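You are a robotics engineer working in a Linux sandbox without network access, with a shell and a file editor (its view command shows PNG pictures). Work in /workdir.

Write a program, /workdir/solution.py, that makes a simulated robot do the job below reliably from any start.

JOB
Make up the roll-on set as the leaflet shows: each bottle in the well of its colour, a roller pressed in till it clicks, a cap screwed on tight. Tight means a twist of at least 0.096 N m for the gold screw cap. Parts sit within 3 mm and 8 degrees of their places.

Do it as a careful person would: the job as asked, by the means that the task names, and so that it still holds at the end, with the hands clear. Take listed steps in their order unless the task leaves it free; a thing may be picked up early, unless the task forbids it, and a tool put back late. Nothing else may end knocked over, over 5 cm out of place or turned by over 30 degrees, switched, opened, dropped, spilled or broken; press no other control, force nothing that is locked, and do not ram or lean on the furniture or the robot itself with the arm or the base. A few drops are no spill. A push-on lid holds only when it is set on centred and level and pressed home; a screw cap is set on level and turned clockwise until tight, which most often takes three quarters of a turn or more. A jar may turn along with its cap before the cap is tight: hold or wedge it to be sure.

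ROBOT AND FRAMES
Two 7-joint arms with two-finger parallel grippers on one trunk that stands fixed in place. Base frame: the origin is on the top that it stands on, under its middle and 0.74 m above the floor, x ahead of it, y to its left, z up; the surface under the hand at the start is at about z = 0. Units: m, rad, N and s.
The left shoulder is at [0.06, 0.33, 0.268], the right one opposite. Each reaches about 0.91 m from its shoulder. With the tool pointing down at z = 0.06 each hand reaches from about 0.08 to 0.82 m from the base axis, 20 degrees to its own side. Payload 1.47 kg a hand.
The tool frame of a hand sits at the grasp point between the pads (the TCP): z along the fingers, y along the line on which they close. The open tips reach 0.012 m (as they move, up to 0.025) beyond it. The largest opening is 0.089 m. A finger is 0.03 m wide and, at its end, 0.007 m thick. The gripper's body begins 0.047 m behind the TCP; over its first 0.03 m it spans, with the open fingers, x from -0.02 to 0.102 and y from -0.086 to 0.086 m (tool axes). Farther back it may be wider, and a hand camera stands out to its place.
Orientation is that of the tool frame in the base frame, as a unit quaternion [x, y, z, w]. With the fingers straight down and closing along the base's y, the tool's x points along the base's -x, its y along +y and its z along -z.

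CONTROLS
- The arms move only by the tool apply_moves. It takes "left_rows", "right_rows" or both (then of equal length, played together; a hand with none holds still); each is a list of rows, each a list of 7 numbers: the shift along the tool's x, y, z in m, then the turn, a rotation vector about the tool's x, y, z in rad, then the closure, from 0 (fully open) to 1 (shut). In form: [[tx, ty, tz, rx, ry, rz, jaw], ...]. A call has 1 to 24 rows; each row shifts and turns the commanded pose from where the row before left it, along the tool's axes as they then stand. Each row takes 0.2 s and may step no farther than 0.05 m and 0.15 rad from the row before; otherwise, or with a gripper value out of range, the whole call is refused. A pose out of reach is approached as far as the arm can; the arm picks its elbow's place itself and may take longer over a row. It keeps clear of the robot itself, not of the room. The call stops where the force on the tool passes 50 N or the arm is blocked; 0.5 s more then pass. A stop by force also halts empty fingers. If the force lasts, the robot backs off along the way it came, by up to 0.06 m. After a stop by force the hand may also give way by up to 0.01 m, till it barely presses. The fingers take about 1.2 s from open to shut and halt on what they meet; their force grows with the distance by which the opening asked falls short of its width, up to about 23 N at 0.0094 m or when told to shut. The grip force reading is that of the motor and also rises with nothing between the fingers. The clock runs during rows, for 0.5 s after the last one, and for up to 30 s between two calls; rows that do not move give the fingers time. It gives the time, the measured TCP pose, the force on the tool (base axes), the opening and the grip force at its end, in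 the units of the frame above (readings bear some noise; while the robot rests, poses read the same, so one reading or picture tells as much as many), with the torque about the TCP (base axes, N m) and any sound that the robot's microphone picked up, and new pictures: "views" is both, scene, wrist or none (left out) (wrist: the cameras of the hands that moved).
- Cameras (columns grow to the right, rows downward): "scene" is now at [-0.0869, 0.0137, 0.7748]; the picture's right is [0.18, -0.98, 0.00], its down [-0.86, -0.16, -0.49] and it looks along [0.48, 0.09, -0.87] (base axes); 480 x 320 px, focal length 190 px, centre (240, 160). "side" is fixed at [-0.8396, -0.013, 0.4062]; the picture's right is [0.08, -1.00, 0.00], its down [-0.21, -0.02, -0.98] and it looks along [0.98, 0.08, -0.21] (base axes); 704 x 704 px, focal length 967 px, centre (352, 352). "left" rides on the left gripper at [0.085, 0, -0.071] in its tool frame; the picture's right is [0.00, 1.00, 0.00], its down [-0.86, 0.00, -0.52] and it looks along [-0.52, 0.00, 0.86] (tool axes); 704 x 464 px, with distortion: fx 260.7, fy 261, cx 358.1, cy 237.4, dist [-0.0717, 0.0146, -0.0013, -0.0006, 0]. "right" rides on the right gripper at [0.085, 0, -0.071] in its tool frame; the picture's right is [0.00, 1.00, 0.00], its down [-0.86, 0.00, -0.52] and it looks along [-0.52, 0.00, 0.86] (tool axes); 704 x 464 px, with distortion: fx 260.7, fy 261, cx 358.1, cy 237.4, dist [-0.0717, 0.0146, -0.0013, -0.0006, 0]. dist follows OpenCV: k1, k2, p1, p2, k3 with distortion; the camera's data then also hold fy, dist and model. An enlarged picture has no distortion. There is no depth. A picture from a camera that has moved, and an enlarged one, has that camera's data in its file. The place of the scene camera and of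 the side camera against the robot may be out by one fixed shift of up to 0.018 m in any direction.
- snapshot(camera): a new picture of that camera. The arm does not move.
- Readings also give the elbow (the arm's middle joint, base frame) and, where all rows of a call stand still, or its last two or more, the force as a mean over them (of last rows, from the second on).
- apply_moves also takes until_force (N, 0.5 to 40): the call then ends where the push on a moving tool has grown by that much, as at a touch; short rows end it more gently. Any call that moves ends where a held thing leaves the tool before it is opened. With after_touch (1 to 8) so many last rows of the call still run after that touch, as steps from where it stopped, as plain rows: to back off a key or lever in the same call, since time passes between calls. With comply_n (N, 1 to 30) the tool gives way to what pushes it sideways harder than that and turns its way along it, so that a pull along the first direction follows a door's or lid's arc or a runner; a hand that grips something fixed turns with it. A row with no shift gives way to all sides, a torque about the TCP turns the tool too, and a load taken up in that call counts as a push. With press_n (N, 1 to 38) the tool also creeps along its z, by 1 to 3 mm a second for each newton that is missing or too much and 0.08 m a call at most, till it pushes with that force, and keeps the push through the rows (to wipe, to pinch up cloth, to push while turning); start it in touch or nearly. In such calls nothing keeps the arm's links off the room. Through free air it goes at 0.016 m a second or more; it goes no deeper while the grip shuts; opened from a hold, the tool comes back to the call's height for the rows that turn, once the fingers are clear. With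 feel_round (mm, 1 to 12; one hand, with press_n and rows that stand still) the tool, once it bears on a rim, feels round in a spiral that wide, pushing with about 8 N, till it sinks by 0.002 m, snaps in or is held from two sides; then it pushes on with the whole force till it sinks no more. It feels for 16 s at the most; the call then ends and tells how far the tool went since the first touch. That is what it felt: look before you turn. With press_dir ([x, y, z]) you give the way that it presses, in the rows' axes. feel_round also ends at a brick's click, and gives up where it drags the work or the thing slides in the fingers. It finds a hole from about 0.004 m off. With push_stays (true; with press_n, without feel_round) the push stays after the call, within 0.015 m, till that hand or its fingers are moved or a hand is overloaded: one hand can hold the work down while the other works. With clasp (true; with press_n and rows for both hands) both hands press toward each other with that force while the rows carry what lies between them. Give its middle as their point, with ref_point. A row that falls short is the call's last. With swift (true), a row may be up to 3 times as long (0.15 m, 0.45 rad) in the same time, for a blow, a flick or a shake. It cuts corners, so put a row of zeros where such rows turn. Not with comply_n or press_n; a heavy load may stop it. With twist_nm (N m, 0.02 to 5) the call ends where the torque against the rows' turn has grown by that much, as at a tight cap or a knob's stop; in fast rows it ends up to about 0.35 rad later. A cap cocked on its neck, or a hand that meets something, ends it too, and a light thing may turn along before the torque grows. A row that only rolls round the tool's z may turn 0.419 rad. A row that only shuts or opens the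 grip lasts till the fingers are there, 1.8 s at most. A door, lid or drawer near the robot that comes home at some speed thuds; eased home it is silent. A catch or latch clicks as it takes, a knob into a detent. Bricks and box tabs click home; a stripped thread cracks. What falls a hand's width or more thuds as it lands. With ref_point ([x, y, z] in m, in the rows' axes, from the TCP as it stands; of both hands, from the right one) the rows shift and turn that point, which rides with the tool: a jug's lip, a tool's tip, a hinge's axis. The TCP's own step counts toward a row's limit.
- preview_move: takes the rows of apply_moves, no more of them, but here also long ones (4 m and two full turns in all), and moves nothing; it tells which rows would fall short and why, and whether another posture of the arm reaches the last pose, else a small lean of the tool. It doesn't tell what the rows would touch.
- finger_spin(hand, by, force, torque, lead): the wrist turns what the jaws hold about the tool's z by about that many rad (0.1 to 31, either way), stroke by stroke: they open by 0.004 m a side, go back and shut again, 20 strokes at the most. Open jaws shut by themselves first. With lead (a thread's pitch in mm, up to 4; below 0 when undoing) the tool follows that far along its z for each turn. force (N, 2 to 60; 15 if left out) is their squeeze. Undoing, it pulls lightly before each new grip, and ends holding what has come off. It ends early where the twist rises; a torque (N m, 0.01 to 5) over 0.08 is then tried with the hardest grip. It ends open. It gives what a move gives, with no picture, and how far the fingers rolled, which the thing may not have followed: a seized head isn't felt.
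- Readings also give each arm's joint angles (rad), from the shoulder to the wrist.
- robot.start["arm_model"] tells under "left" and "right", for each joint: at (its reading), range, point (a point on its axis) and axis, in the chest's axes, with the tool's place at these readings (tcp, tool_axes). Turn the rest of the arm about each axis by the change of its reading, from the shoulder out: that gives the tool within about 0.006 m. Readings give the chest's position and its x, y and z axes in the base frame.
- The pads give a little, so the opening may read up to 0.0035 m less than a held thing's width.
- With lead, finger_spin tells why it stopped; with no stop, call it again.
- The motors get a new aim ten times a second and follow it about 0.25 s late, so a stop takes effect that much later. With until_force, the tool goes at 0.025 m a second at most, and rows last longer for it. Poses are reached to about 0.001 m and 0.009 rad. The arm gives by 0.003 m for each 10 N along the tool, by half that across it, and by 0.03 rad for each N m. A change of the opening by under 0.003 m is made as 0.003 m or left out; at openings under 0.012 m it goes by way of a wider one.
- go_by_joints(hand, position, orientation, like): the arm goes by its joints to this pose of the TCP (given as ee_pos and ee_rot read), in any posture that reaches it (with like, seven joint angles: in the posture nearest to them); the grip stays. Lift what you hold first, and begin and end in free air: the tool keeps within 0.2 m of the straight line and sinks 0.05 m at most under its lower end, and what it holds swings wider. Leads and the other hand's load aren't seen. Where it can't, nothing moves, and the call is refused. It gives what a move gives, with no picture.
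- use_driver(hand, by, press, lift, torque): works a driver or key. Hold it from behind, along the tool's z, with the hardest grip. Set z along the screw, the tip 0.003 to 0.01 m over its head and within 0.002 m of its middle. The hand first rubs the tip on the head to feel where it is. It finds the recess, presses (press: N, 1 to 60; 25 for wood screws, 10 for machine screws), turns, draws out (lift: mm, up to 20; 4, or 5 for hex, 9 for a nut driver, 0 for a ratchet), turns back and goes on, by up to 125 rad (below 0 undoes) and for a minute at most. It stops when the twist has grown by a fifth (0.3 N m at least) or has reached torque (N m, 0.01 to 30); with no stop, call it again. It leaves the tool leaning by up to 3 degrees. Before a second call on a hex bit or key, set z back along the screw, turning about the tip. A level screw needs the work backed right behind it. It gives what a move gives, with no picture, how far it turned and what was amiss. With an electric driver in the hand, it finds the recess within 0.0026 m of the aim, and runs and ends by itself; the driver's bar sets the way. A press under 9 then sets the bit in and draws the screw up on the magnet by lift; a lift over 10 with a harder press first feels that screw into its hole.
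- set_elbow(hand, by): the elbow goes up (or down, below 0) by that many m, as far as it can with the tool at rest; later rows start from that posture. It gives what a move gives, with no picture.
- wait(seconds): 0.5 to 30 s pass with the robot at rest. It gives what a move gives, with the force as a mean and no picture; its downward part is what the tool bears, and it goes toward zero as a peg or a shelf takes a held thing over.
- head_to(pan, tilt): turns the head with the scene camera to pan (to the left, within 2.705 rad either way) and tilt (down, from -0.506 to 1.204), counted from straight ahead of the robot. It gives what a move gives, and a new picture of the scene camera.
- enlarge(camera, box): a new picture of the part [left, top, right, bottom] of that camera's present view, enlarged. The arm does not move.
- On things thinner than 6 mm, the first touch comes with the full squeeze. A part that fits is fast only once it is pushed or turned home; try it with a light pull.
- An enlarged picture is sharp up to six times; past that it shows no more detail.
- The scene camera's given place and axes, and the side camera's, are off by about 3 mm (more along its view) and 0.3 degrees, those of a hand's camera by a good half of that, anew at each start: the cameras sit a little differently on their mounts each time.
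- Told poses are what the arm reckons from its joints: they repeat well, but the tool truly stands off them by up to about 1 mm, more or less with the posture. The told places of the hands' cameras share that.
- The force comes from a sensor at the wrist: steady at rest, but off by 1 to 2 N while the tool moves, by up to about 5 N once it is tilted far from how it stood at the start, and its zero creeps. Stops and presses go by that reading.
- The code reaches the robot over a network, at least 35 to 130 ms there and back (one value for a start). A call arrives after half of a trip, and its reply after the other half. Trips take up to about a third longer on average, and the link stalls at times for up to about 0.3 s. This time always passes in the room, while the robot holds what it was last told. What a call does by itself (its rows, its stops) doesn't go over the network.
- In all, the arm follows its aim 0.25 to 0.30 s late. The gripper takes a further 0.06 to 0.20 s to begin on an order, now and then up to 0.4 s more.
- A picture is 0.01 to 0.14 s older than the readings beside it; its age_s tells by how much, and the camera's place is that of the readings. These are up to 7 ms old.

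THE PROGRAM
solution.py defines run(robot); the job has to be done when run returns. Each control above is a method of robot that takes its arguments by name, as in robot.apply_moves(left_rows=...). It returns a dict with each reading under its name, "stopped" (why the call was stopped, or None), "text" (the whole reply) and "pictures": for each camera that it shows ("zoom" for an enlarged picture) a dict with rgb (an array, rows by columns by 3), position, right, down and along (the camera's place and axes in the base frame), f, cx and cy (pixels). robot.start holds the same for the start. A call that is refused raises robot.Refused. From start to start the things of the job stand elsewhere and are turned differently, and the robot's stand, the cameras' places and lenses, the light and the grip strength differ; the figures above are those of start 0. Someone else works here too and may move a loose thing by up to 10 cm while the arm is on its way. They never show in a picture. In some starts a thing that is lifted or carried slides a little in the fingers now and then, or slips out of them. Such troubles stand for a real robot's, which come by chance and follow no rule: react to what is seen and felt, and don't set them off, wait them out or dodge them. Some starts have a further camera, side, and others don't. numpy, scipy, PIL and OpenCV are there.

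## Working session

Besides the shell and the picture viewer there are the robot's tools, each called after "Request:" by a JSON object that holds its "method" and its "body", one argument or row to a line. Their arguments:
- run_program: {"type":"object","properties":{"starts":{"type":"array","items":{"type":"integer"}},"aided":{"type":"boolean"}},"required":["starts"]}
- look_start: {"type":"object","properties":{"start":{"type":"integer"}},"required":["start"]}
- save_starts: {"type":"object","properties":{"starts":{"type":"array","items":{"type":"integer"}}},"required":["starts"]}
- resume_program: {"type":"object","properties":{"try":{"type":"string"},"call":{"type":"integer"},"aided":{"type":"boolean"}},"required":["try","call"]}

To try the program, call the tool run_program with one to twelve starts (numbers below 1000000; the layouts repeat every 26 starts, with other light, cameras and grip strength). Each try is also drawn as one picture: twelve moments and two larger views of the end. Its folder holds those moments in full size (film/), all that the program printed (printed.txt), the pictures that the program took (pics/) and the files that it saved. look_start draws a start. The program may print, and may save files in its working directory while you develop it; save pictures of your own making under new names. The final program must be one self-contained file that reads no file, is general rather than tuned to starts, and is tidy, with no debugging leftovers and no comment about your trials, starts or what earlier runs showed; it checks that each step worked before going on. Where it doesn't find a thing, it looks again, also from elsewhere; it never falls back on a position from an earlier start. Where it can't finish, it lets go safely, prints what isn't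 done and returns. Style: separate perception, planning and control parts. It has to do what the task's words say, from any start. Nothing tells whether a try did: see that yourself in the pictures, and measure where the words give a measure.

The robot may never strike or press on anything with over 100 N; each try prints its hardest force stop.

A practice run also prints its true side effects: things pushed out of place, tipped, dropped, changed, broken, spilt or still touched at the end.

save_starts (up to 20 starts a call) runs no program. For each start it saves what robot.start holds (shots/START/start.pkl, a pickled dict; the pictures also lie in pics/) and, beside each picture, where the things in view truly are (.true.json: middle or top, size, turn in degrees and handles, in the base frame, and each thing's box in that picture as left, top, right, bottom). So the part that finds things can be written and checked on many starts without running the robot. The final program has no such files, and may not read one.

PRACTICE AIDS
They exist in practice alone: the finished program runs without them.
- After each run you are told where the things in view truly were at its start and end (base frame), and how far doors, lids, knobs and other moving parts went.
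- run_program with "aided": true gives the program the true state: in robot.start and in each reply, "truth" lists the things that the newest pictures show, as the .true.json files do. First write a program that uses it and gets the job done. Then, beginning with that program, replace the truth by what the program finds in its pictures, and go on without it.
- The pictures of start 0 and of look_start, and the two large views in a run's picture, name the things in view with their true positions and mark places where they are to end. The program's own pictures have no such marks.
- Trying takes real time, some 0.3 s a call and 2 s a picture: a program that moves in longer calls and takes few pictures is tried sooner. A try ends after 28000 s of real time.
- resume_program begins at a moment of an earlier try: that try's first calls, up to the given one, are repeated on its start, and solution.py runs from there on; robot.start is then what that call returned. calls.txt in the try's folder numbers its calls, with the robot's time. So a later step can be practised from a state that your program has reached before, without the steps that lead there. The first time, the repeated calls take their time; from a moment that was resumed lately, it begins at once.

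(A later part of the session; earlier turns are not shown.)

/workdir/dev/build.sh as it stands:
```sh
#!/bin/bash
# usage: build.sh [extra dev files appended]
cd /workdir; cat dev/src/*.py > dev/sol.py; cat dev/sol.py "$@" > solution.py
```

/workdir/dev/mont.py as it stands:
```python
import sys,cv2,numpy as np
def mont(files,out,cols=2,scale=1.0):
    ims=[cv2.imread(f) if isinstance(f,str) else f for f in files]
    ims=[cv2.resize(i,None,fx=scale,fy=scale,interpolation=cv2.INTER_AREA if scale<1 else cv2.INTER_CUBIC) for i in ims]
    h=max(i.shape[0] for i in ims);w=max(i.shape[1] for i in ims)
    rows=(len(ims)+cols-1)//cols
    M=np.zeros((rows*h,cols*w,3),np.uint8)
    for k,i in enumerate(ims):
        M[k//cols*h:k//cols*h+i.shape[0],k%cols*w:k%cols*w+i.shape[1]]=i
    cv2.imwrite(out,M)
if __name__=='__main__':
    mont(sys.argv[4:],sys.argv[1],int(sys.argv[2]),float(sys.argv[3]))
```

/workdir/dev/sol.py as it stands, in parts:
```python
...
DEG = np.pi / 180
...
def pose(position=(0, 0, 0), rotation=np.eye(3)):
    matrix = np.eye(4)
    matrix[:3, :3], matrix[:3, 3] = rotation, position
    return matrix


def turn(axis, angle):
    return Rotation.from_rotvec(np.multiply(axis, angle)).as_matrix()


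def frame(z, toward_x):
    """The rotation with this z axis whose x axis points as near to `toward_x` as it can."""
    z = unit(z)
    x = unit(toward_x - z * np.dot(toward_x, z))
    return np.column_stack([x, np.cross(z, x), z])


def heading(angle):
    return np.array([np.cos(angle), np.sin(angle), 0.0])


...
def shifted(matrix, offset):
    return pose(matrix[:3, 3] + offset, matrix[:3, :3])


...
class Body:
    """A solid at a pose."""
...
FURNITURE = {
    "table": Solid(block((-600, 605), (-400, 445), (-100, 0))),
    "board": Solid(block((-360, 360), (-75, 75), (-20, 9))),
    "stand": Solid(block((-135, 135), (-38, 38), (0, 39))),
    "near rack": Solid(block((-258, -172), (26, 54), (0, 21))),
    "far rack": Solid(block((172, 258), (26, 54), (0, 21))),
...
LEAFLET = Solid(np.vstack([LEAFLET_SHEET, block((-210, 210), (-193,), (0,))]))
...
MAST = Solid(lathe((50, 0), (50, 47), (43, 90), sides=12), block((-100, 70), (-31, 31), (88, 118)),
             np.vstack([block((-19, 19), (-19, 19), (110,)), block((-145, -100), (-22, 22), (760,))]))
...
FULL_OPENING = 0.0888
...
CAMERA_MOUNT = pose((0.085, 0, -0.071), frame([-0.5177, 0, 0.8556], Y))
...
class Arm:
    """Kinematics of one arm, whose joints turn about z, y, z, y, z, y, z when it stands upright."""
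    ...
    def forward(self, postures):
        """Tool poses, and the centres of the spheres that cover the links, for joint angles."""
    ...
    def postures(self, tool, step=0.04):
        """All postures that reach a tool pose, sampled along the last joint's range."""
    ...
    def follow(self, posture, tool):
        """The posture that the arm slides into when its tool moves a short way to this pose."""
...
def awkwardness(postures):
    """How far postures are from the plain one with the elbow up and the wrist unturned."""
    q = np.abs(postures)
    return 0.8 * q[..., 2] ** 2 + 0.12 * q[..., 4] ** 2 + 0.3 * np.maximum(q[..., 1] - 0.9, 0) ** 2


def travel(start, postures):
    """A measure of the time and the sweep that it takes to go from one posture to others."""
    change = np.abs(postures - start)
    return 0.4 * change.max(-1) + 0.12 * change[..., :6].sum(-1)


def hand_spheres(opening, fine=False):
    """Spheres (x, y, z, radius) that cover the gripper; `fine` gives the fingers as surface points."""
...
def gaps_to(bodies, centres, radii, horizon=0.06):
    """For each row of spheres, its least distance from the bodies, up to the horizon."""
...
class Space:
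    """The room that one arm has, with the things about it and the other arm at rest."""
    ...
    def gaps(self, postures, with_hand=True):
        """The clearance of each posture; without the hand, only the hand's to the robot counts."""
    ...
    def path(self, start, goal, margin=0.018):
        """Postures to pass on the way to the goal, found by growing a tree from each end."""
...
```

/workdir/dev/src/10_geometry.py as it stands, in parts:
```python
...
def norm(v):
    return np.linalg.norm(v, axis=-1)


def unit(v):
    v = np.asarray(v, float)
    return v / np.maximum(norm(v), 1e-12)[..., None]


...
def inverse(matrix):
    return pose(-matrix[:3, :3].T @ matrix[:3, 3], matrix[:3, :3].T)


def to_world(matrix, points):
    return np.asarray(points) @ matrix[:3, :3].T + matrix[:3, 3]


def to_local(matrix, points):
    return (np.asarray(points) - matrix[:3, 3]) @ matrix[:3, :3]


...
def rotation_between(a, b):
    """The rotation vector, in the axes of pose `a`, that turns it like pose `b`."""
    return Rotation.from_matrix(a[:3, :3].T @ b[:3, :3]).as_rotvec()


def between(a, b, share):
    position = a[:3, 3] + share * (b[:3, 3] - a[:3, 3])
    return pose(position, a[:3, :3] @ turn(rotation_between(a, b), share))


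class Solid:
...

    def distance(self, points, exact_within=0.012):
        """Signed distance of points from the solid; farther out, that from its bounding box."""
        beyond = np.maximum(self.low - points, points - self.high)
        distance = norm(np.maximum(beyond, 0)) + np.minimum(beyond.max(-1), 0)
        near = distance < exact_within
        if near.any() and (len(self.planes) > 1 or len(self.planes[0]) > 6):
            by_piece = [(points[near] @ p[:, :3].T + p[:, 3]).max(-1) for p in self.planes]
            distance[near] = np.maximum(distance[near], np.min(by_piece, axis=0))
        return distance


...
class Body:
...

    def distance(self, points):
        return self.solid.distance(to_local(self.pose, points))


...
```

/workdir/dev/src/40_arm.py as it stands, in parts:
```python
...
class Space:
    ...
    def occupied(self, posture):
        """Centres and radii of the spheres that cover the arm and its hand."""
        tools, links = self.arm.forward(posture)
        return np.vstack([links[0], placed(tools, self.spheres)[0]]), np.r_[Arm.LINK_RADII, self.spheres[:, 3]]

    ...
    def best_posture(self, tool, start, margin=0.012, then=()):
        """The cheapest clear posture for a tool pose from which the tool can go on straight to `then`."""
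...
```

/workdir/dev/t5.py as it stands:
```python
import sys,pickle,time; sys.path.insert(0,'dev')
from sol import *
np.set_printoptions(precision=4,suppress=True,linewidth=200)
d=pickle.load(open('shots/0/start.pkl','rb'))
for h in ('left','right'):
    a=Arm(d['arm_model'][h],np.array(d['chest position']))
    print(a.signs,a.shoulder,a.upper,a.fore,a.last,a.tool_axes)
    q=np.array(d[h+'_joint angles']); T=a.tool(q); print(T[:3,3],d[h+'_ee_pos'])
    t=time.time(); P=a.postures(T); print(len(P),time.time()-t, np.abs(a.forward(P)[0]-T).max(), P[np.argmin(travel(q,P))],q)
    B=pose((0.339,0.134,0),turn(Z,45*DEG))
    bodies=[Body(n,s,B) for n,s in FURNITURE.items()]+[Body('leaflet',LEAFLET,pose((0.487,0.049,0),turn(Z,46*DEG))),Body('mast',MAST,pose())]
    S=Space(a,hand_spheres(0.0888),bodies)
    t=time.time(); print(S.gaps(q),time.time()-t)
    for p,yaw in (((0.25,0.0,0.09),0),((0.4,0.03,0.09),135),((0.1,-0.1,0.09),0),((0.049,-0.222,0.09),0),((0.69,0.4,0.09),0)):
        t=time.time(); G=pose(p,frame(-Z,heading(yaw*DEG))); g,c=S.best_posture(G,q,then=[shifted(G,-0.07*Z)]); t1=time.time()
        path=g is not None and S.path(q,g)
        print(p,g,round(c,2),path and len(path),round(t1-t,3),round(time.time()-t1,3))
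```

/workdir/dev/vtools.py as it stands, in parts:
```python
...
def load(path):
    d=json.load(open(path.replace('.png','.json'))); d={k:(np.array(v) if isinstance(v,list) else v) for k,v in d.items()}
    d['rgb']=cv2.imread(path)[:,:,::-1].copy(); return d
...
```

View /workdir/dev/m1.png

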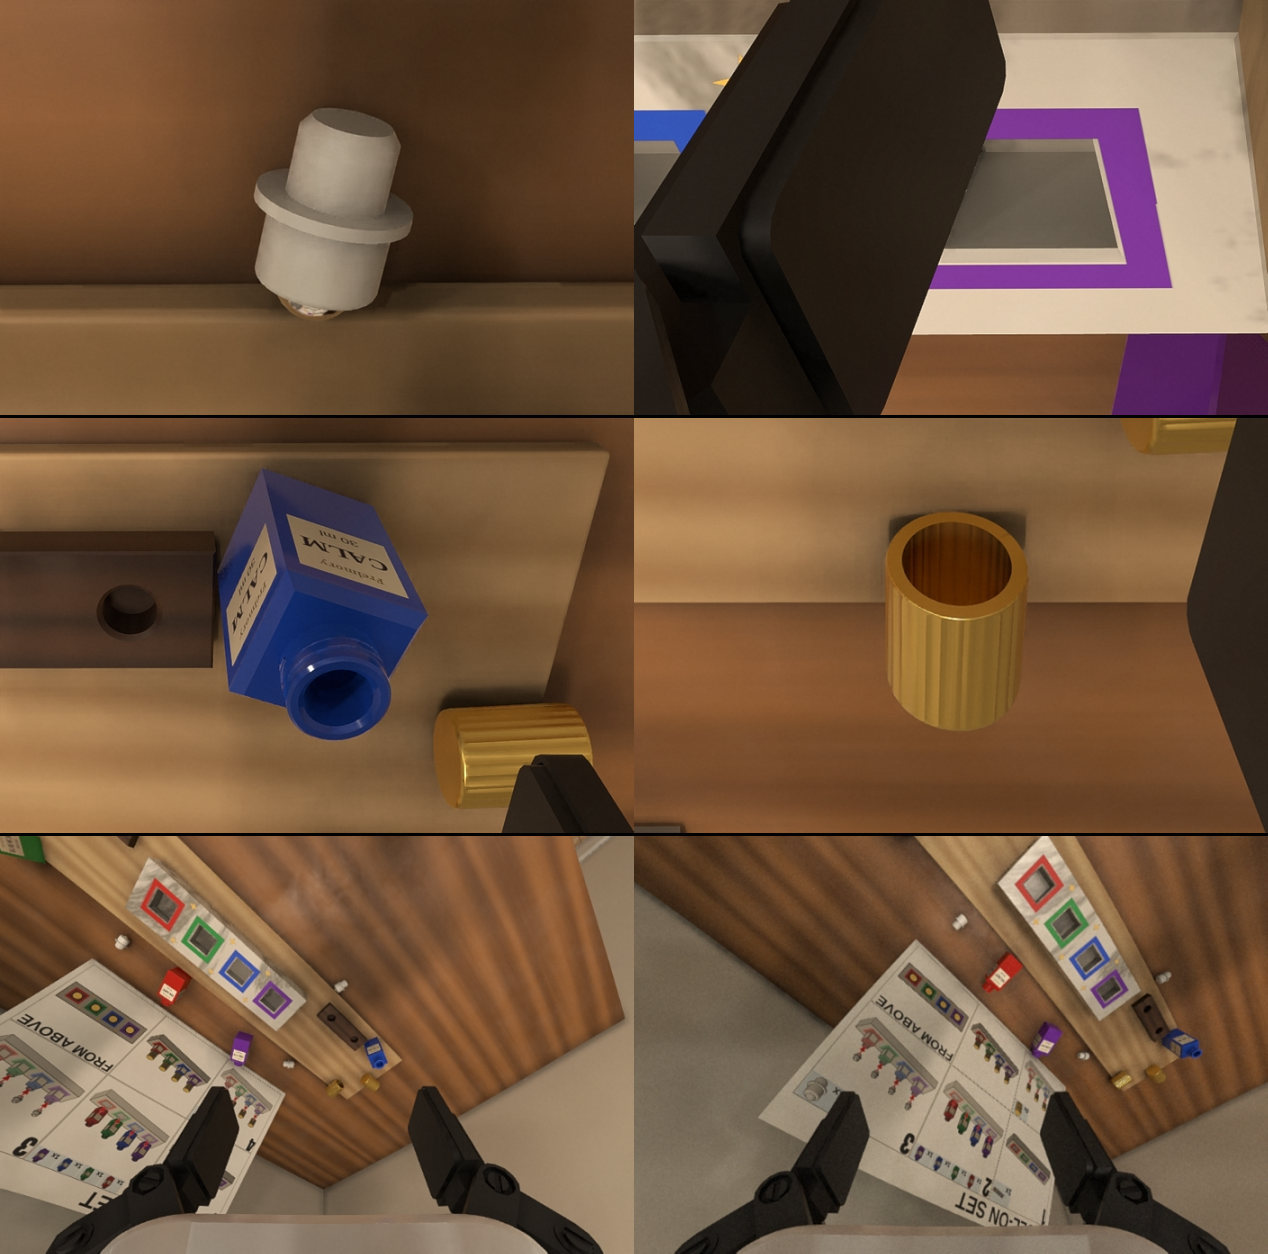

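```bash
cd /workdir; bash dev/build.sh; cat > dev/t6.py <<'EOF'
import sys,pickle,time; sys.path.insert(0,'dev')
from sol import *
np.set_printoptions(precision=3,suppress=True,linewidth=200)
d=pickle.load(open('shots/0/start.pkl','rb'))
print(d['arm_model']['left']['range'])
for h in ('left','right'):
    a=Arm(d['arm_model'][h],np.array(d['chest position']))
    q=np.array(d[h+'_joint angles'])
    B=pose((0.339,0.134,0),turn(Z,45*DEG))
    bodies=[Body(n,s,B) for n,s in FURNITURE.items()]+[Body('leaflet',LEAFLET,pose((0.487,0.049,0),turn(Z,46*DEG))),Body('mast',MAST,pose())]
    S=Space(a,hand_spheres(0.0888),bodies)
    for p,yaw in (((0.4,0.03,0.09),135),((0.4,0.03,0.09),-45),((0.1,-0.1,0.09),0),((0.049,-0.222,0.09),0)):
        G=pose(p,frame(-Z,heading(yaw*DEG)))
        P=a.postures(G); print(h,p,yaw,len(P))
        if not len(P): continue
        g=S.gaps(P,False); c=awkwardness(P)+travel(q,P); o=np.argsort(c)
        print('  gap>12mm',(g>0.012).sum(),'among best160',(g[o[:160]]>0.012).sum(),'best',P[o[0]],g[o[0]])
        tools,links=a.forward(P[o[0]])
        print('  ',{b.name:round(float(gaps_to([b],links[:,2:],Arm.LINK_RADII[2:])[0]),3) for b in bodies})
        ok=[i for i in o if g[i]>0.012][:3]
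        for i in ok: print('   ',P[i],round(g[i],3),a.follow(P[i],shifted(G,-0.07*Z)))
EOF
python3 dev/t6.py
```

```text
[[-3.05433, 3.05433], [-2.02458, 2.05949], [-3.05433, 3.05433], [-0.05236, 3.15905], [-3.05433, 3.05433], [-1.65806, 3.10669], [-3.05433, 3.05433]]
left (0.4, 0.03, 0.09) 135 124
  gap>12mm 0 among best160 0 best [-0.325  0.324  1.063  2.27  -0.418  0.755 -2.898] 0.007978670761473718
   {'table': 0.06, 'board': 0.06, 'stand': 0.06, 'near rack': 0.06, 'far rack': 0.06, 'back wall': 0.06, 'end wall': 0.06, 'leaflet': 0.008, 'mast': 0.06}
left (0.4, 0.03, 0.09) -45 134
  gap>12mm 0 among best160 0 best [ 0.703  0.157  0.021  2.286 -0.005  0.698 -0.058] 0.007965512557822782
   {'table': 0.06, 'board': 0.06, 'stand': 0.06, 'near rack': 0.06, 'far rack': 0.06, 'back wall': 0.06, 'end wall': 0.06, 'leaflet': 0.008, 'mast': 0.06}
left (0.1, -0.1, 0.09) 0 140
  gap>12mm 0 among best160 0 best [ 1.624  0.098 -0.146  2.366  0.023  0.679  1.462] -0.0363303122413459
   {'table': 0.06, 'board': 0.06, 'stand': 0.06, 'near rack': 0.06, 'far rack': 0.06, 'back wall': 0.06, 'end wall': 0.06, 'leaflet': 0.06, 'mast': -0.036}
left (0.049, -0.222, 0.09) 0 107
  gap>12mm 14 among best160 14 best [ 1.613  0.437 -0.024  1.877  0.014  0.828  1.582] -0.016551970310351875
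   {'table': 0.06, 'board': 0.06, 'stand': 0.06, 'near rack': 0.06, 'far rack': 0.06, 'back wall': 0.06, 'end wall': 0.06, 'leaflet': 0.06, 'mast': -0.017}
    [ 0.731  0.728  1.024  1.833 -0.733  1.015  2.062] 0.012 [ 0.804  0.839  0.906  1.844 -0.845  0.899  2.122]
    [ 0.688  0.784  1.094  1.826 -0.805  1.057  2.102] 0.018 [ 0.759  0.889  0.973  1.837 -0.916  0.943  2.158]
    [ 0.649  0.849  1.166  1.817 -0.881  1.106  2.142] 0.024 [ 0.715  0.948  1.043  1.829 -0.99   0.995  2.193]
right (0.4, 0.03, 0.09) 135 122
  gap>12mm 0 among best160 0 best [ 0.812  0.274  0.002  2.123 -0.001  0.745 -1.542] 0.00798635391463847
   {'table': 0.06, 'board': 0.06, 'stand': 0.06, 'near rack': 0.06, 'far rack': 0.06, 'back wall': 0.06, 'end wall': 0.06, 'leaflet': 0.008, 'mast': 0.06}
right (0.4, 0.03, 0.09) -45 121
  gap>12mm 0 among best160 0 best [ 0.749  0.274  0.067  2.123 -0.027  0.745  1.618] 0.007986347087484698
   {'table': 0.06, 'board': 0.06, 'stand': 0.06, 'near rack': 0.06, 'far rack': 0.06, 'back wall': 0.06, 'end wall': 0.06, 'leaflet': 0.008, 'mast': 0.06}
right (0.1, -0.1, 0.09) 0 144
  gap>12mm 48 among best160 48 best [ 1.322 -0.642  0.1    3.031  0.087  0.753  1.338] 0.015964968635003615
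   {'table': 0.06, 'board': 0.06, 'stand': 0.06, 'near rack': 0.06, 'far rack': 0.06, 'back wall': 0.06, 'end wall': 0.06, 'leaflet': 0.06, 'mast': 0.016}
    [ 1.322 -0.642  0.1    3.031  0.087  0.753  1.338] 0.016 [ 1.316 -0.276  0.118  3.079  0.097  0.339  1.338]
    [ 1.272 -0.646  0.165  3.03   0.145  0.756  1.298] 0.016 [ 1.26  -0.278  0.196  3.078  0.16   0.341  1.297]
    [ 1.373 -0.64   0.034  3.031  0.03   0.751  1.378] 0.016 [ 1.371 -0.276  0.04   3.08   0.033  0.337  1.378]
right (0.049, -0.222, 0.09) 0 84
  gap>12mm 0 among best160 0 best [ 0.616 -0.739  0.625  3.009 -2.589 -0.85  -2.422] -0.03689222114718067
   {'table': 0.06, 'board': 0.06, 'stand': 0.06, 'near rack': 0.06, 'far rack': 0.06, 'back wall': 0.06, 'end wall': 0.06, 'leaflet': 0.06, 'mast': 0.06}
```

```bash
cd /workdir; python3 - <<'EOF'
import re
p='dev/src/10_geometry.py'; s=open(p).read()
s=s.replace('''    def distance(self, points, exact_within=0.012):
        """Signed distance of points from the solid; farther out, that from its bounding box."""''','''    def distance(self, points):
        """Signed distance of points from the solid; far out, that from its bounding box."""''')
s=s.replace("near = distance < exact_within","near = distance < 0.4 * (self.high - self.low).max()")
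open(p,'w').write(s)
EOF
cat > dev/src/30_view.py <<'EOF'
# ======================================================================================
# PERCEPTION
# ======================================================================================

class View:
    """A picture without lens distortion, and the camera that took it."""

    def __init__(self, picture, offset=np.zeros(3)):
        self.f, self.middle = picture["f"], np.array([picture["cx"], picture["cy"]]) - 0.5
        self.rgb = np.ascontiguousarray(picture["rgb"])
        if picture.get("dist") is not None:
            told = np.array([[self.f, 0, self.middle[0]], [0, picture["fy"], self.middle[1]], [0, 0, 1]])
            plain = np.array([[self.f, 0, self.middle[0]], [0, self.f, self.middle[1]], [0, 0, 1]])
            self.rgb = cv2.undistort(self.rgb, told, np.array(picture["dist"], float), None, plain)
        axes = Rotation.from_matrix(np.column_stack([picture["right"], picture["down"], picture["along"]]))
        self.tool = pose(picture["position"], axes.as_matrix()) @ inverse(CAMERA_MOUNT)
        self.pose = self.tool @ shifted(CAMERA_MOUNT, offset)
        self.size = np.array(self.rgb.shape[1::-1])

    @property
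    def eye(self):
        return self.pose[:3, 3]

    def project(self, points):
        local = to_local(self.pose, points)
        return self.middle + self.f * local[..., :2] / np.maximum(local[..., 2:], 0.01)

    def rays(self, pixels):
        plane = (np.asarray(pixels, float) - self.middle) / self.f
        return unit(plane @ self.pose[:3, :2].T + self.pose[:3, 2])

    def on_level(self, pixels, height):
        """Where the rays through these pixels meet a level plane."""
        rays = self.rays(pixels)
        return self.eye + rays * (height - self.eye[2]) / np.minimum(rays[..., 2:], -1e-3)

    def shows(self, pixels, border=0):
        return ((pixels >= border) & (pixels <= self.size - 1 - border)).all(-1)


EOF
cat > dev/src/60_control.py <<'EOF'
# ======================================================================================
# CONTROL
# ======================================================================================

class Trouble(Exception):
    """A step did not work out."""


class Hand:
    """One arm with its gripper and its camera."""

    def __init__(self, robot, side):
        self.robot, self.side = robot, side
        self.arm = Arm(robot.start["arm_model"][side], np.array(robot.start["chest position"]))
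        self.lens = robot.start["pictures"][side]
        self.camera_offset = np.zeros(3)
        self.read(robot.start)
        self.aim, self.asked_opening = self.pose, FULL_OPENING
        self.load = None

    def read(self, reply):
        self.pose = pose(reply[f"{self.side}_ee_pos"], Rotation.from_quat(reply[f"{self.side}_ee_rot"]).as_matrix())
        self.posture = np.array(reply[f"{self.side}_joint angles"])
        self.opening = reply[f"{self.side}_opening"]
        self.force = np.array(reply[f"{self.side}_ft_force"])
        self.moment = np.array(reply[f"{self.side}_moment"])
        return reply

    def go(self, posture, tool=None):
        """Turn the joints evenly to a posture; `tool` is its exact tool pose where that matters."""
        tool = self.arm.tool(posture) if tool is None else tool
        try:
            reply = self.read(self.robot.go_by_joints(
                hand=self.side, position=tool[:3, 3].tolist(), like=posture.tolist(),
                orientation=Rotation.from_matrix(tool[:3, :3]).as_quat().tolist()))
        except self.robot.Refused as refusal:
            raise Trouble(f"the {self.side} arm refused a move: {refusal}")
        self.settle(reply, tool)
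        if reply["stopped"]:
            raise Trouble(f"the {self.side} arm was stopped: {reply['stopped']}")

    def settle(self, reply, aim):
        self.aim = self.pose if reply["stopped"] else aim

    def rows(self, goal, step):
        turning = rotation_between(self.aim, goal)
        shift = goal[:3, 3] - self.aim[:3, 3]
        count = int(min(24, max(norm(shift) / step, norm(turning) / 0.12) + 1))
        stages = [between(self.aim, goal, i / count) for i in range(count)]
        return [[*(shift / count @ stage[:3, :3]), *(turning / count), self.closure] for stage in stages]

    @property
    def closure(self):
        return float(np.clip(1 - self.asked_opening / FULL_OPENING, 0, 1))

    def play(self, rows, **options):
        rows = np.array(rows, float).tolist()
        return self.read(self.robot.apply_moves(**{f"{self.side}_rows": rows}, **options))

    def slide(self, goal, step=0.025, **options):
        """Move the tool straight to a pose, and tell whether it got there without a stop."""
        reply = self.play(self.rows(goal, step), **options)
        self.settle(reply, goal)
        return not reply["stopped"]

    def grip(self, opening):
        self.asked_opening = opening
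        self.play([[0, 0, 0, 0, 0, 0, self.closure]])

    def look(self):
        return View(self.robot.snapshot(camera=self.side)["pictures"][self.side], self.camera_offset)

    def zoom(self, point, radius):
        """An enlarged picture of the ball about a point."""
        local = to_local(self.pose @ CAMERA_MOUNT, point)
        lens, (height, width) = self.lens, self.lens["rgb"].shape[:2]
        plane = local[:2] / max(local[2], 0.01)
        squared = min(plane @ plane, 3.0)
        pixel = (lens["cx"], lens["cy"]) + lens["f"] * plane * (1 + lens["dist"][0] * squared + lens["dist"][1] * squared ** 2)
        half = np.clip(lens["f"] * radius * np.sqrt(1 + squared) / max(local[2], 0.01) / height, 1 / 12, 0.49)
        half = half * np.array([width, height])
        pixel = np.clip(pixel, half, (width, height) - half)
        box = np.r_[pixel - half, pixel + half].round().astype(int).tolist()
        return View(self.robot.enlarge(camera=self.side, box=box)["pictures"]["zoom"], self.camera_offset)


EOF
cat > dev/g1.py <<'EOF'
import pickle, time
np.set_printoptions(precision=4,suppress=True,linewidth=200)
def run(robot):
    truth=robot.start['truth']
    things=truth['things'] if isinstance(truth,dict) else truth
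    stand=[t for t in things if 'stand' in t['name']][0]
    leaf=[t for t in things if 'leaflet' in t['name']][0]
    B=pose(np.array(stand['centre'])*(1,1,0),turn(Z,45*DEG))
    LR=turn(Z,(leaf['yaw']+180)*DEG); L=pose(np.array(leaf['centre'])*(1,1,0)+LR@(0,0.0965,0),LR)
    bodies=[Body(n,s,B) for n,s in FURNITURE.items()]+[Body('leaflet',LEAFLET,L),Body('mast',MAST,pose(rotation=turn(Z,robot.start['head pan, tilt'][0])))]
    H={s:Hand(robot,s) for s in ('left','right')}
    parts=[t for t in things if any(k in t['name'] for k in ('bottle','cap','insert'))]
    print(len(parts),'parts')
    log=[]
    def space(s):
        o=H['left' if s=='right' else 'right']
        return Space(H[s].arm,hand_spheres(FULL_OPENING),bodies,Space(o.arm,hand_spheres(FULL_OPENING),[]).occupied(o.posture))
    for side,u,v,sign in (('left',0.2,0.075,1),('right',-0.18,0.075,1),('left',0.17,-0.03,-1),('right',-0.15,-0.03,-1)):
        h=H[side]
        G=B@pose((u,v,0.32),frame(-Z,sign*Y))
        S=space(side); q,c=S.best_posture(G,h.posture)
        if q is None: print('no posture',side,u,v); continue
        path=S.path(h.posture,q)
        if path is None: print('no path',side,u,v); continue
        try:
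            for p in path: h.go(p)
        except Trouble as e: print(e); continue
        print(side,len(path),h.posture,q)
        wide=h.look(); log.append(('wide',side,wide.__dict__))
        for t in parts:
            c=np.array(t['centre']); pu=to_local(B,c)[0]
            if pu*u>-0.004 and wide.shows(wide.project(c),5):
                z=h.zoom(c,0.05); log.append(('zoom',side,z.__dict__,t))
    for s,h in H.items():
        z=h.zoom(to_world(h.pose,(0,0,0)),0.06); log.append(('fingers',s,z.__dict__,h.opening))
    pickle.dump({'things':things,'log':[(*e[:2],{k:v for k,v in e[2].items() if k!='rgb'},*e[3:]) for e in log]},open('log.pkl','wb'))
EOF
bash dev/build.sh dev/g1.py; python3 dev/t5.py | tail -8; python3 -c "
import pickle; d=pickle.load(open('shots/0/start.pkl','rb')); print(d.keys()); print({k:(v if k!='rgb' else v.shape) for k,v in d['pictures']['left'].items()})"
```

```text
[ 0.3894 -0.0405  0.3256] [0.3895, -0.0405, 0.3258]
78 0.0007138252258300781 6.300794330726944e-10 [ 0.7145 -0.1395  0.0059  1.913   0.0009  1.3679 -2.4216] [ 0.63  -0.14   0.084  1.913  0.012  1.368 -2.431]
[0.06] 0.0011646747589111328
(0.25, 0.0, 0.09) [ 1.1931 -0.0551 -0.1455  2.5497 -0.0133  0.6465  1.0584] 1.68 1 0.009 0.011
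(0.4, 0.03, 0.09) [ 0.8118  0.2737  0.0022  2.1226 -0.0009  0.7452 -1.5416] 0.54 1 0.008 0.004
(0.1, -0.1, 0.09) [ 1.2716 -0.6457  0.1652  3.0296  0.1447  0.7564  1.2984] 2.36 2 0.009 0.103
(0.049, -0.222, 0.09) None inf False 0.005 0.0
(0.69, 0.4, 0.09) None inf False 0.001 0.0
dict_keys(['stopped', 'text', 'time', 'left_ee_pos', 'left_ee_rot', 'left_ft_force', 'left_moment', 'left_opening', 'left_grasp_force', 'left_joint angles', 'left_elbow', 'right_ee_pos', 'right_ee_rot', 'right_ft_force', 'right_moment', 'right_opening', 'right_grasp_force', 'right_joint angles', 'right_elbow', 'chest position', 'chest axes', 'head pan, tilt', 'pictures', 'arm_model'])
{'position': array([0.2814, 0.2823, 0.3945]), 'right': array([-2.e-04,  1.e+00,  2.e-04]), 'down': array([0.8544, 0.    , 0.5197]), 'along': array([ 5.197e-01,  3.000e-04, -8.544e-01]), 'f': 260.7, 'cx': 358.1, 'cy': 237.4, 'fy': 261.0, 'dist': array([-0.0717,  0.0146, -0.0013, -0.0006,  0.    ]), 'model': 'radial', 'age_s': 0.018, 'rgb': (464, 704, 3)}
```

Request:
{"method": "run_program", "body": {
  "starts": [0,1],
  "aided": true
}}

```text
start 0: the program ran to its end; ended at 14 s after 34 calls; force stops 0; side effects: none; picture: runs/009_start0/film.png
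truly, at the start (base frame, m): purple roll-on bottle middle [0.515, 0.125, 0.014], turned -111.0 degrees; blue roll-on bottle middle [0.506, 0.377, 0.042], turned -155.0 degrees; green roll-on bottle middle [0.197, -0.107, 0.042], turned 68.0 degrees; red roll-on bottle middle [0.392, 0.03, 0.014], turned 139.0 degrees; roller ball insert middle [0.55, 0.215, 0.008], turned 30.0 degrees; roller ball insert middle [0.393, 0.312, 0.009], turned -177.0 degrees; roller ball insert middle [0.317, -0.034, 0.009], turned -140.0 degrees; roller ball insert middle [0.168, -0.159, 0.008], turned -6.0 degrees; gold screw cap middle [0.587, 0.378, 0.022], turned 45.0 degrees; gold screw cap middle [0.603, 0.307, 0.022], turned -43.0 degrees; gold screw cap middle [0.139, 0.074, 0.016], turned 107.0 degrees; gold screw cap middle [0.114, -0.066, 0.022], turned -118.0 degrees; roll-on set leaflet middle [0.556, -0.018, 0.133], turned -134.0 degrees; marble oil stand middle [0.339, 0.134, 0.024], turned -135.0 degrees; roll-on board middle [0.339, 0.134, 0.011], turned -135.0 degrees
truly, at the end (base frame, m): purple roll-on bottle middle [0.515, 0.125, 0.014], turned -111.0 degrees; blue roll-on bottle middle [0.506, 0.377, 0.042], turned -155.0 degrees; green roll-on bottle middle [0.197, -0.107, 0.042], turned 68.0 degrees; red roll-on bottle middle [0.392, 0.03, 0.014], turned 139.0 degrees; roller ball insert middle [0.55, 0.215, 0.008], turned 30.0 degrees; roller ball insert middle [0.393, 0.312, 0.009], turned -177.0 degrees; roller ball insert middle [0.317, -0.034, 0.009], turned -140.0 degrees; roller ball insert middle [0.168, -0.159, 0.008], turned -6.0 degrees; gold screw cap middle [0.587, 0.378, 0.022], turned 45.0 degrees; gold screw cap middle [0.603, 0.307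, 0.022], turned -43.0 degrees; gold screw cap middle [0.139, 0.074, 0.016], turned 107.0 degrees; gold screw cap middle [0.114, -0.066, 0.022], turned -118.0 degrees; marble oil stand middle [0.339, 0.134, 0.024], turned -135.0 degrees; roll-on set leaflet middle [0.556, -0.018, 0.133], turned -134.0 degrees; roll-on board middle [0.339, 0.134, 0.011], turned -135.0 degrees
12 parts
left 1 [ 1.881 -1.389 -0.833  2.032 -1.012  2.108 -2.927] [ 1.927  -1.4341 -0.8089  2.0235 -1.039   2.1596 -2.8984]
right 1 [ 1.164 -0.265  0.143  2.049  0.031  1.356 -1.061] [ 1.1873 -0.2643  0.1181  2.0493  0.0315  1.355  -1.0616]
left 1 [ 0.367 -0.164 -0.126  1.953 -0.026  1.349 -0.536] [ 0.3793 -0.1648 -0.1393  1.9533 -0.0233  1.3515 -0.5384]
right 1 [ 0.962 -0.305  0.073  2.087  0.021  1.363  1.813] [ 0.9868 -0.3079  0.0521  2.0905  0.0161  1.3587  1.8184]

start 1: the program ran to its end; ended at 13 s after 34 calls; force stops 0; side effects: none; picture: runs/009_start1/film.png
truly, at the start (base frame, m): purple roll-on bottle middle [0.502, 0.24, 0.042], turned -123.0 degrees; blue roll-on bottle middle [0.513, 0.301, 0.042], turned 129.0 degrees; green roll-on bottle middle [0.222, -0.079, 0.042], turned -36.0 degrees; red roll-on bottle middle [0.233, -0.007, 0.042], turned 20.0 degrees; roller ball insert middle [0.448, 0.26, 0.017], turned -25.0 degrees; roller ball insert middle [0.558, 0.397, 0.017], turned -53.0 degrees; roller ball insert middle [0.29, -0.015, 0.017], turned -78.0 degrees; roller ball insert middle [0.11, -0.215, 0.009], turned -56.0 degrees; gold screw cap middle [0.411, 0.432, 0.013], turned 102.0 degrees; gold screw cap middle [0.442, 0.447, 0.013], turned 177.0 degrees; gold screw cap middle [0.104, -0.075, 0.022], turned 168.0 degrees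; gold screw cap middle [0.166, -0.033, 0.022], turned -163.0 degrees; roll-on set leaflet middle [0.466, -0.033, 0.133], turned -136.0 degrees; marble oil stand middle [0.339, 0.134, 0.024], turned -135.0 degrees; roll-on board middle [0.339, 0.134, 0.011], turned -135.0 degrees
truly, at the end (base frame, m): purple roll-on bottle middle [0.502, 0.24, 0.042], turned -123.0 degrees; blue roll-on bottle middle [0.513, 0.301, 0.042], turned 129.0 degrees; green roll-on bottle middle [0.222, -0.079, 0.042], turned -36.0 degrees; red roll-on bottle middle [0.233, -0.007, 0.042], turned 20.0 degrees; roller ball insert middle [0.448, 0.26, 0.017], turned -25.0 degrees; roller ball insert middle [0.558, 0.397, 0.017], turned -53.0 degrees; roller ball insert middle [0.29, -0.015, 0.017], turned -78.0 degrees; roller ball insert middle [0.11, -0.215, 0.009], turned -56.0 degrees; gold screw cap middle [0.411, 0.432, 0.013], turned 102.0 degrees; gold screw cap middle [0.442, 0.447, 0.013], turned 177.0 degrees; gold screw cap middle [0.104, -0.075, 0.022], turned 168.0 degrees; gold screw cap middle [0.166, -0.033, 0.022], turned -163.0 degrees; roll-on set leaflet middle [0.466, -0.033, 0.133], turned -136.0 degrees; marble oil stand middle [0.339, 0.134, 0.024], turned -135.0 degrees; roll-on board middle [0.339, 0.134, 0.011], turned -135.0 degrees
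12 parts
left 1 [-0.438 -0.41   0.36   2.15   0.145  1.381  2.218] [-0.4418 -0.4104  0.3626  2.1499  0.1446  1.3801  2.2216]
right 1 [ 1.148 -0.264  0.152  2.046  0.042  1.358 -1.072] [ 1.1855 -0.2636  0.1201  2.0488  0.032   1.3547 -1.0616]
left 1 [ 0.042 -0.164  0.168  1.951  0.031  1.351 -0.583] [ 0.0776 -0.1644  0.1361  1.9532  0.0228  1.3513 -0.5784]
right 1 [ 0.962 -0.307  0.072  2.087  0.024  1.361  1.81 ] [ 0.9851 -0.3072  0.054   2.0901  0.0167  1.3584  1.8184]
```

```bash
cd /workdir; ls runs
```

```text
002_start1
004_start0
005_start0
006_start0
007_start0
008_start0
009_start0
009_start1
```

```bash
cd /workdir; ls runs/009_start0 runs/009_start0/pics | tr '\n' ' '; cat runs/009_start0/calls.txt | cut -c1-150 | head -20; python3 dev/mont.py dev/m1.png 2 1 $(ls runs/009_start0/pics/*_{left,right}.png | grep -v 000_)
```

```text
runs/009_start0: calls.txt film film.png log.pkl pics printed.txt solution.py  runs/009_start0/pics: 000_left.json 000_left.png 000_right.json 000_right.png 000_scene.json 000_scene.png 000_side.json 000_side.png 002_left.json 002_left.png 003_zoom.json 003_zoom.png 004_zoom.json 004_zoom.png 005_zoom.json 005_zoom.png 006_zoom.json 006_zoom.png 007_zoom.json 007_zoom.png 008_zoom.json 008_zoom.png 011_right.json 011_right.png 012_zoom.json 012_zoom.png 013_zoom.json 013_zoom.png 014_zoom.json 014_zoom.png 015_zoom.json 015_zoom.png 016_zoom.json 016_zoom.png 017_zoom.json 017_zoom.png 019_left.json 019_left.png 020_zoom.json 020_zoom.png 021_zoom.json 021_zoom.png 022_zoom.json 022_zoom.png 023_zoom.json 023_zoom.png 024_zoom.json 024_zoom.png 025_zoom.json 025_zoom.png 028_right.json 028_right.png 029_zoom.json 029_zoom.png 030_zoom.json 030_zoom.png 031_zoom.json 031_zoom.png 032_zoom.json 032_zoom.png 033_zoom.json 033_zoom.png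 034_zoom.json 034_zoom.png 035_zoom.json 035_zoom.png 036_zoom.json 036_zoom.png 1 2.3 s go_by_joints
2 2.4 s snapshot
3 2.5 s enlarge
4 2.5 s enlarge
5 2.6 s enlarge
6 2.7 s enlarge
7 2.7 s enlarge
8 2.8 s enlarge
9 5.2 s go_by_joints
10 5.2 s snapshot
11 5.3 s enlarge
12 5.4 s enlarge
13 5.5 s enlarge
14 5.5 s enlarge
15 5.6 s enlarge
16 5.7 s enlarge
17 9.2 s go_by_joints
18 9.3 s snapshot
19 9.4 s enlarge
20 9.4 s enlarge
```

View /workdir/dev/m1.png

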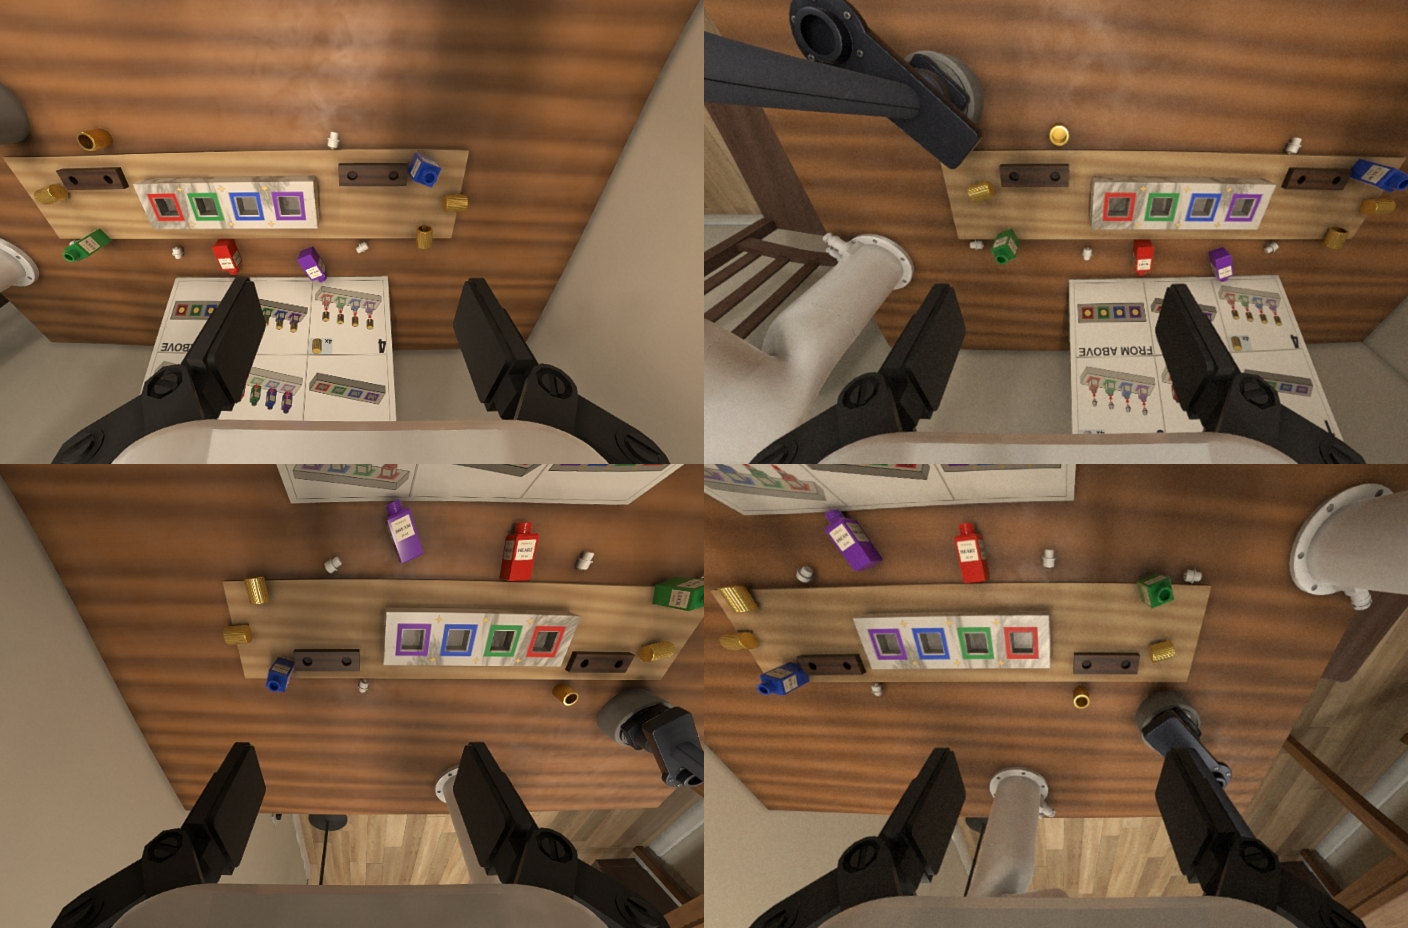

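```bash
cd /workdir; python3 dev/mont.py dev/m1.png 5 0.42 runs/009_start0/pics/*_zoom.png
```

```text
(no output)
```

View /workdir/dev/m1.png

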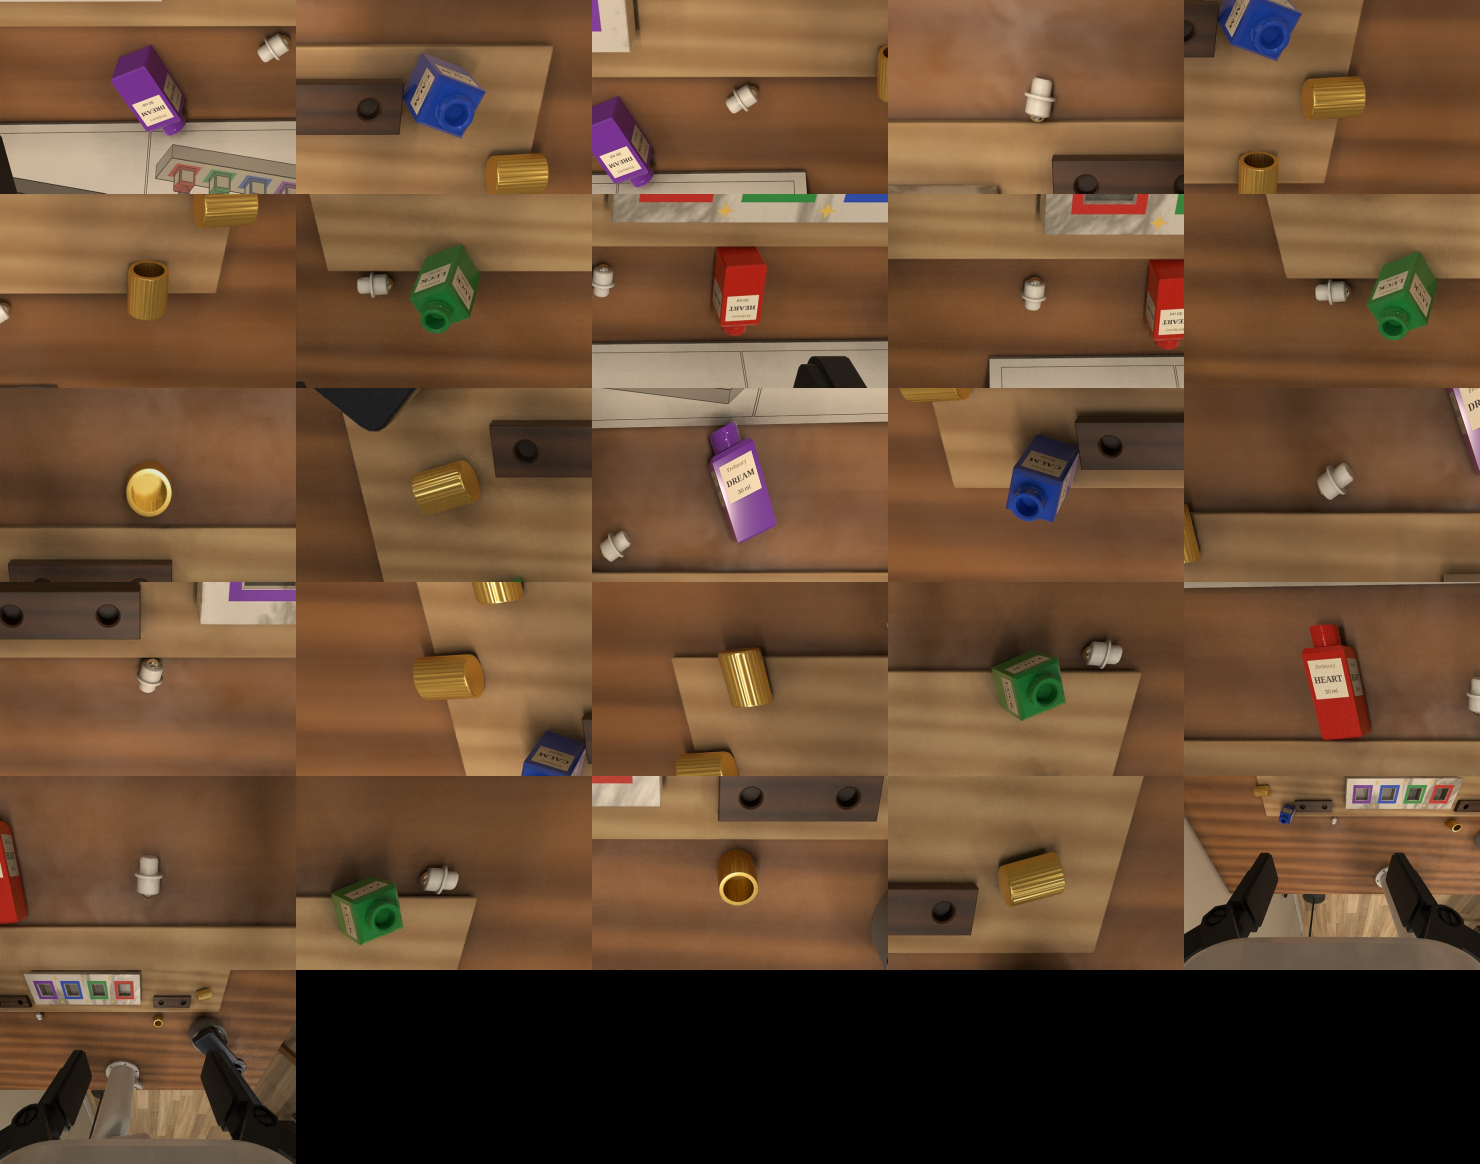

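```bash
cd /workdir; sed -i "s/(('left',0.2,0.075,1),('right',-0.18,0.075,1),('left',0.17,-0.03,-1),('right',-0.15,-0.03,-1))/(('left',0.2,0.045,1),('right',-0.18,0.045,1),('left',0.17,-0.05,-1),('right',-0.15,-0.05,-1))/; s/        print(side,len(path),h.posture,q)//; s/    print(len(parts),'parts')/    if len(parts)!=12: print(len(parts),'parts')/" dev/g1.py; bash dev/build.sh dev/g1.py
```

```text
(no output)
```

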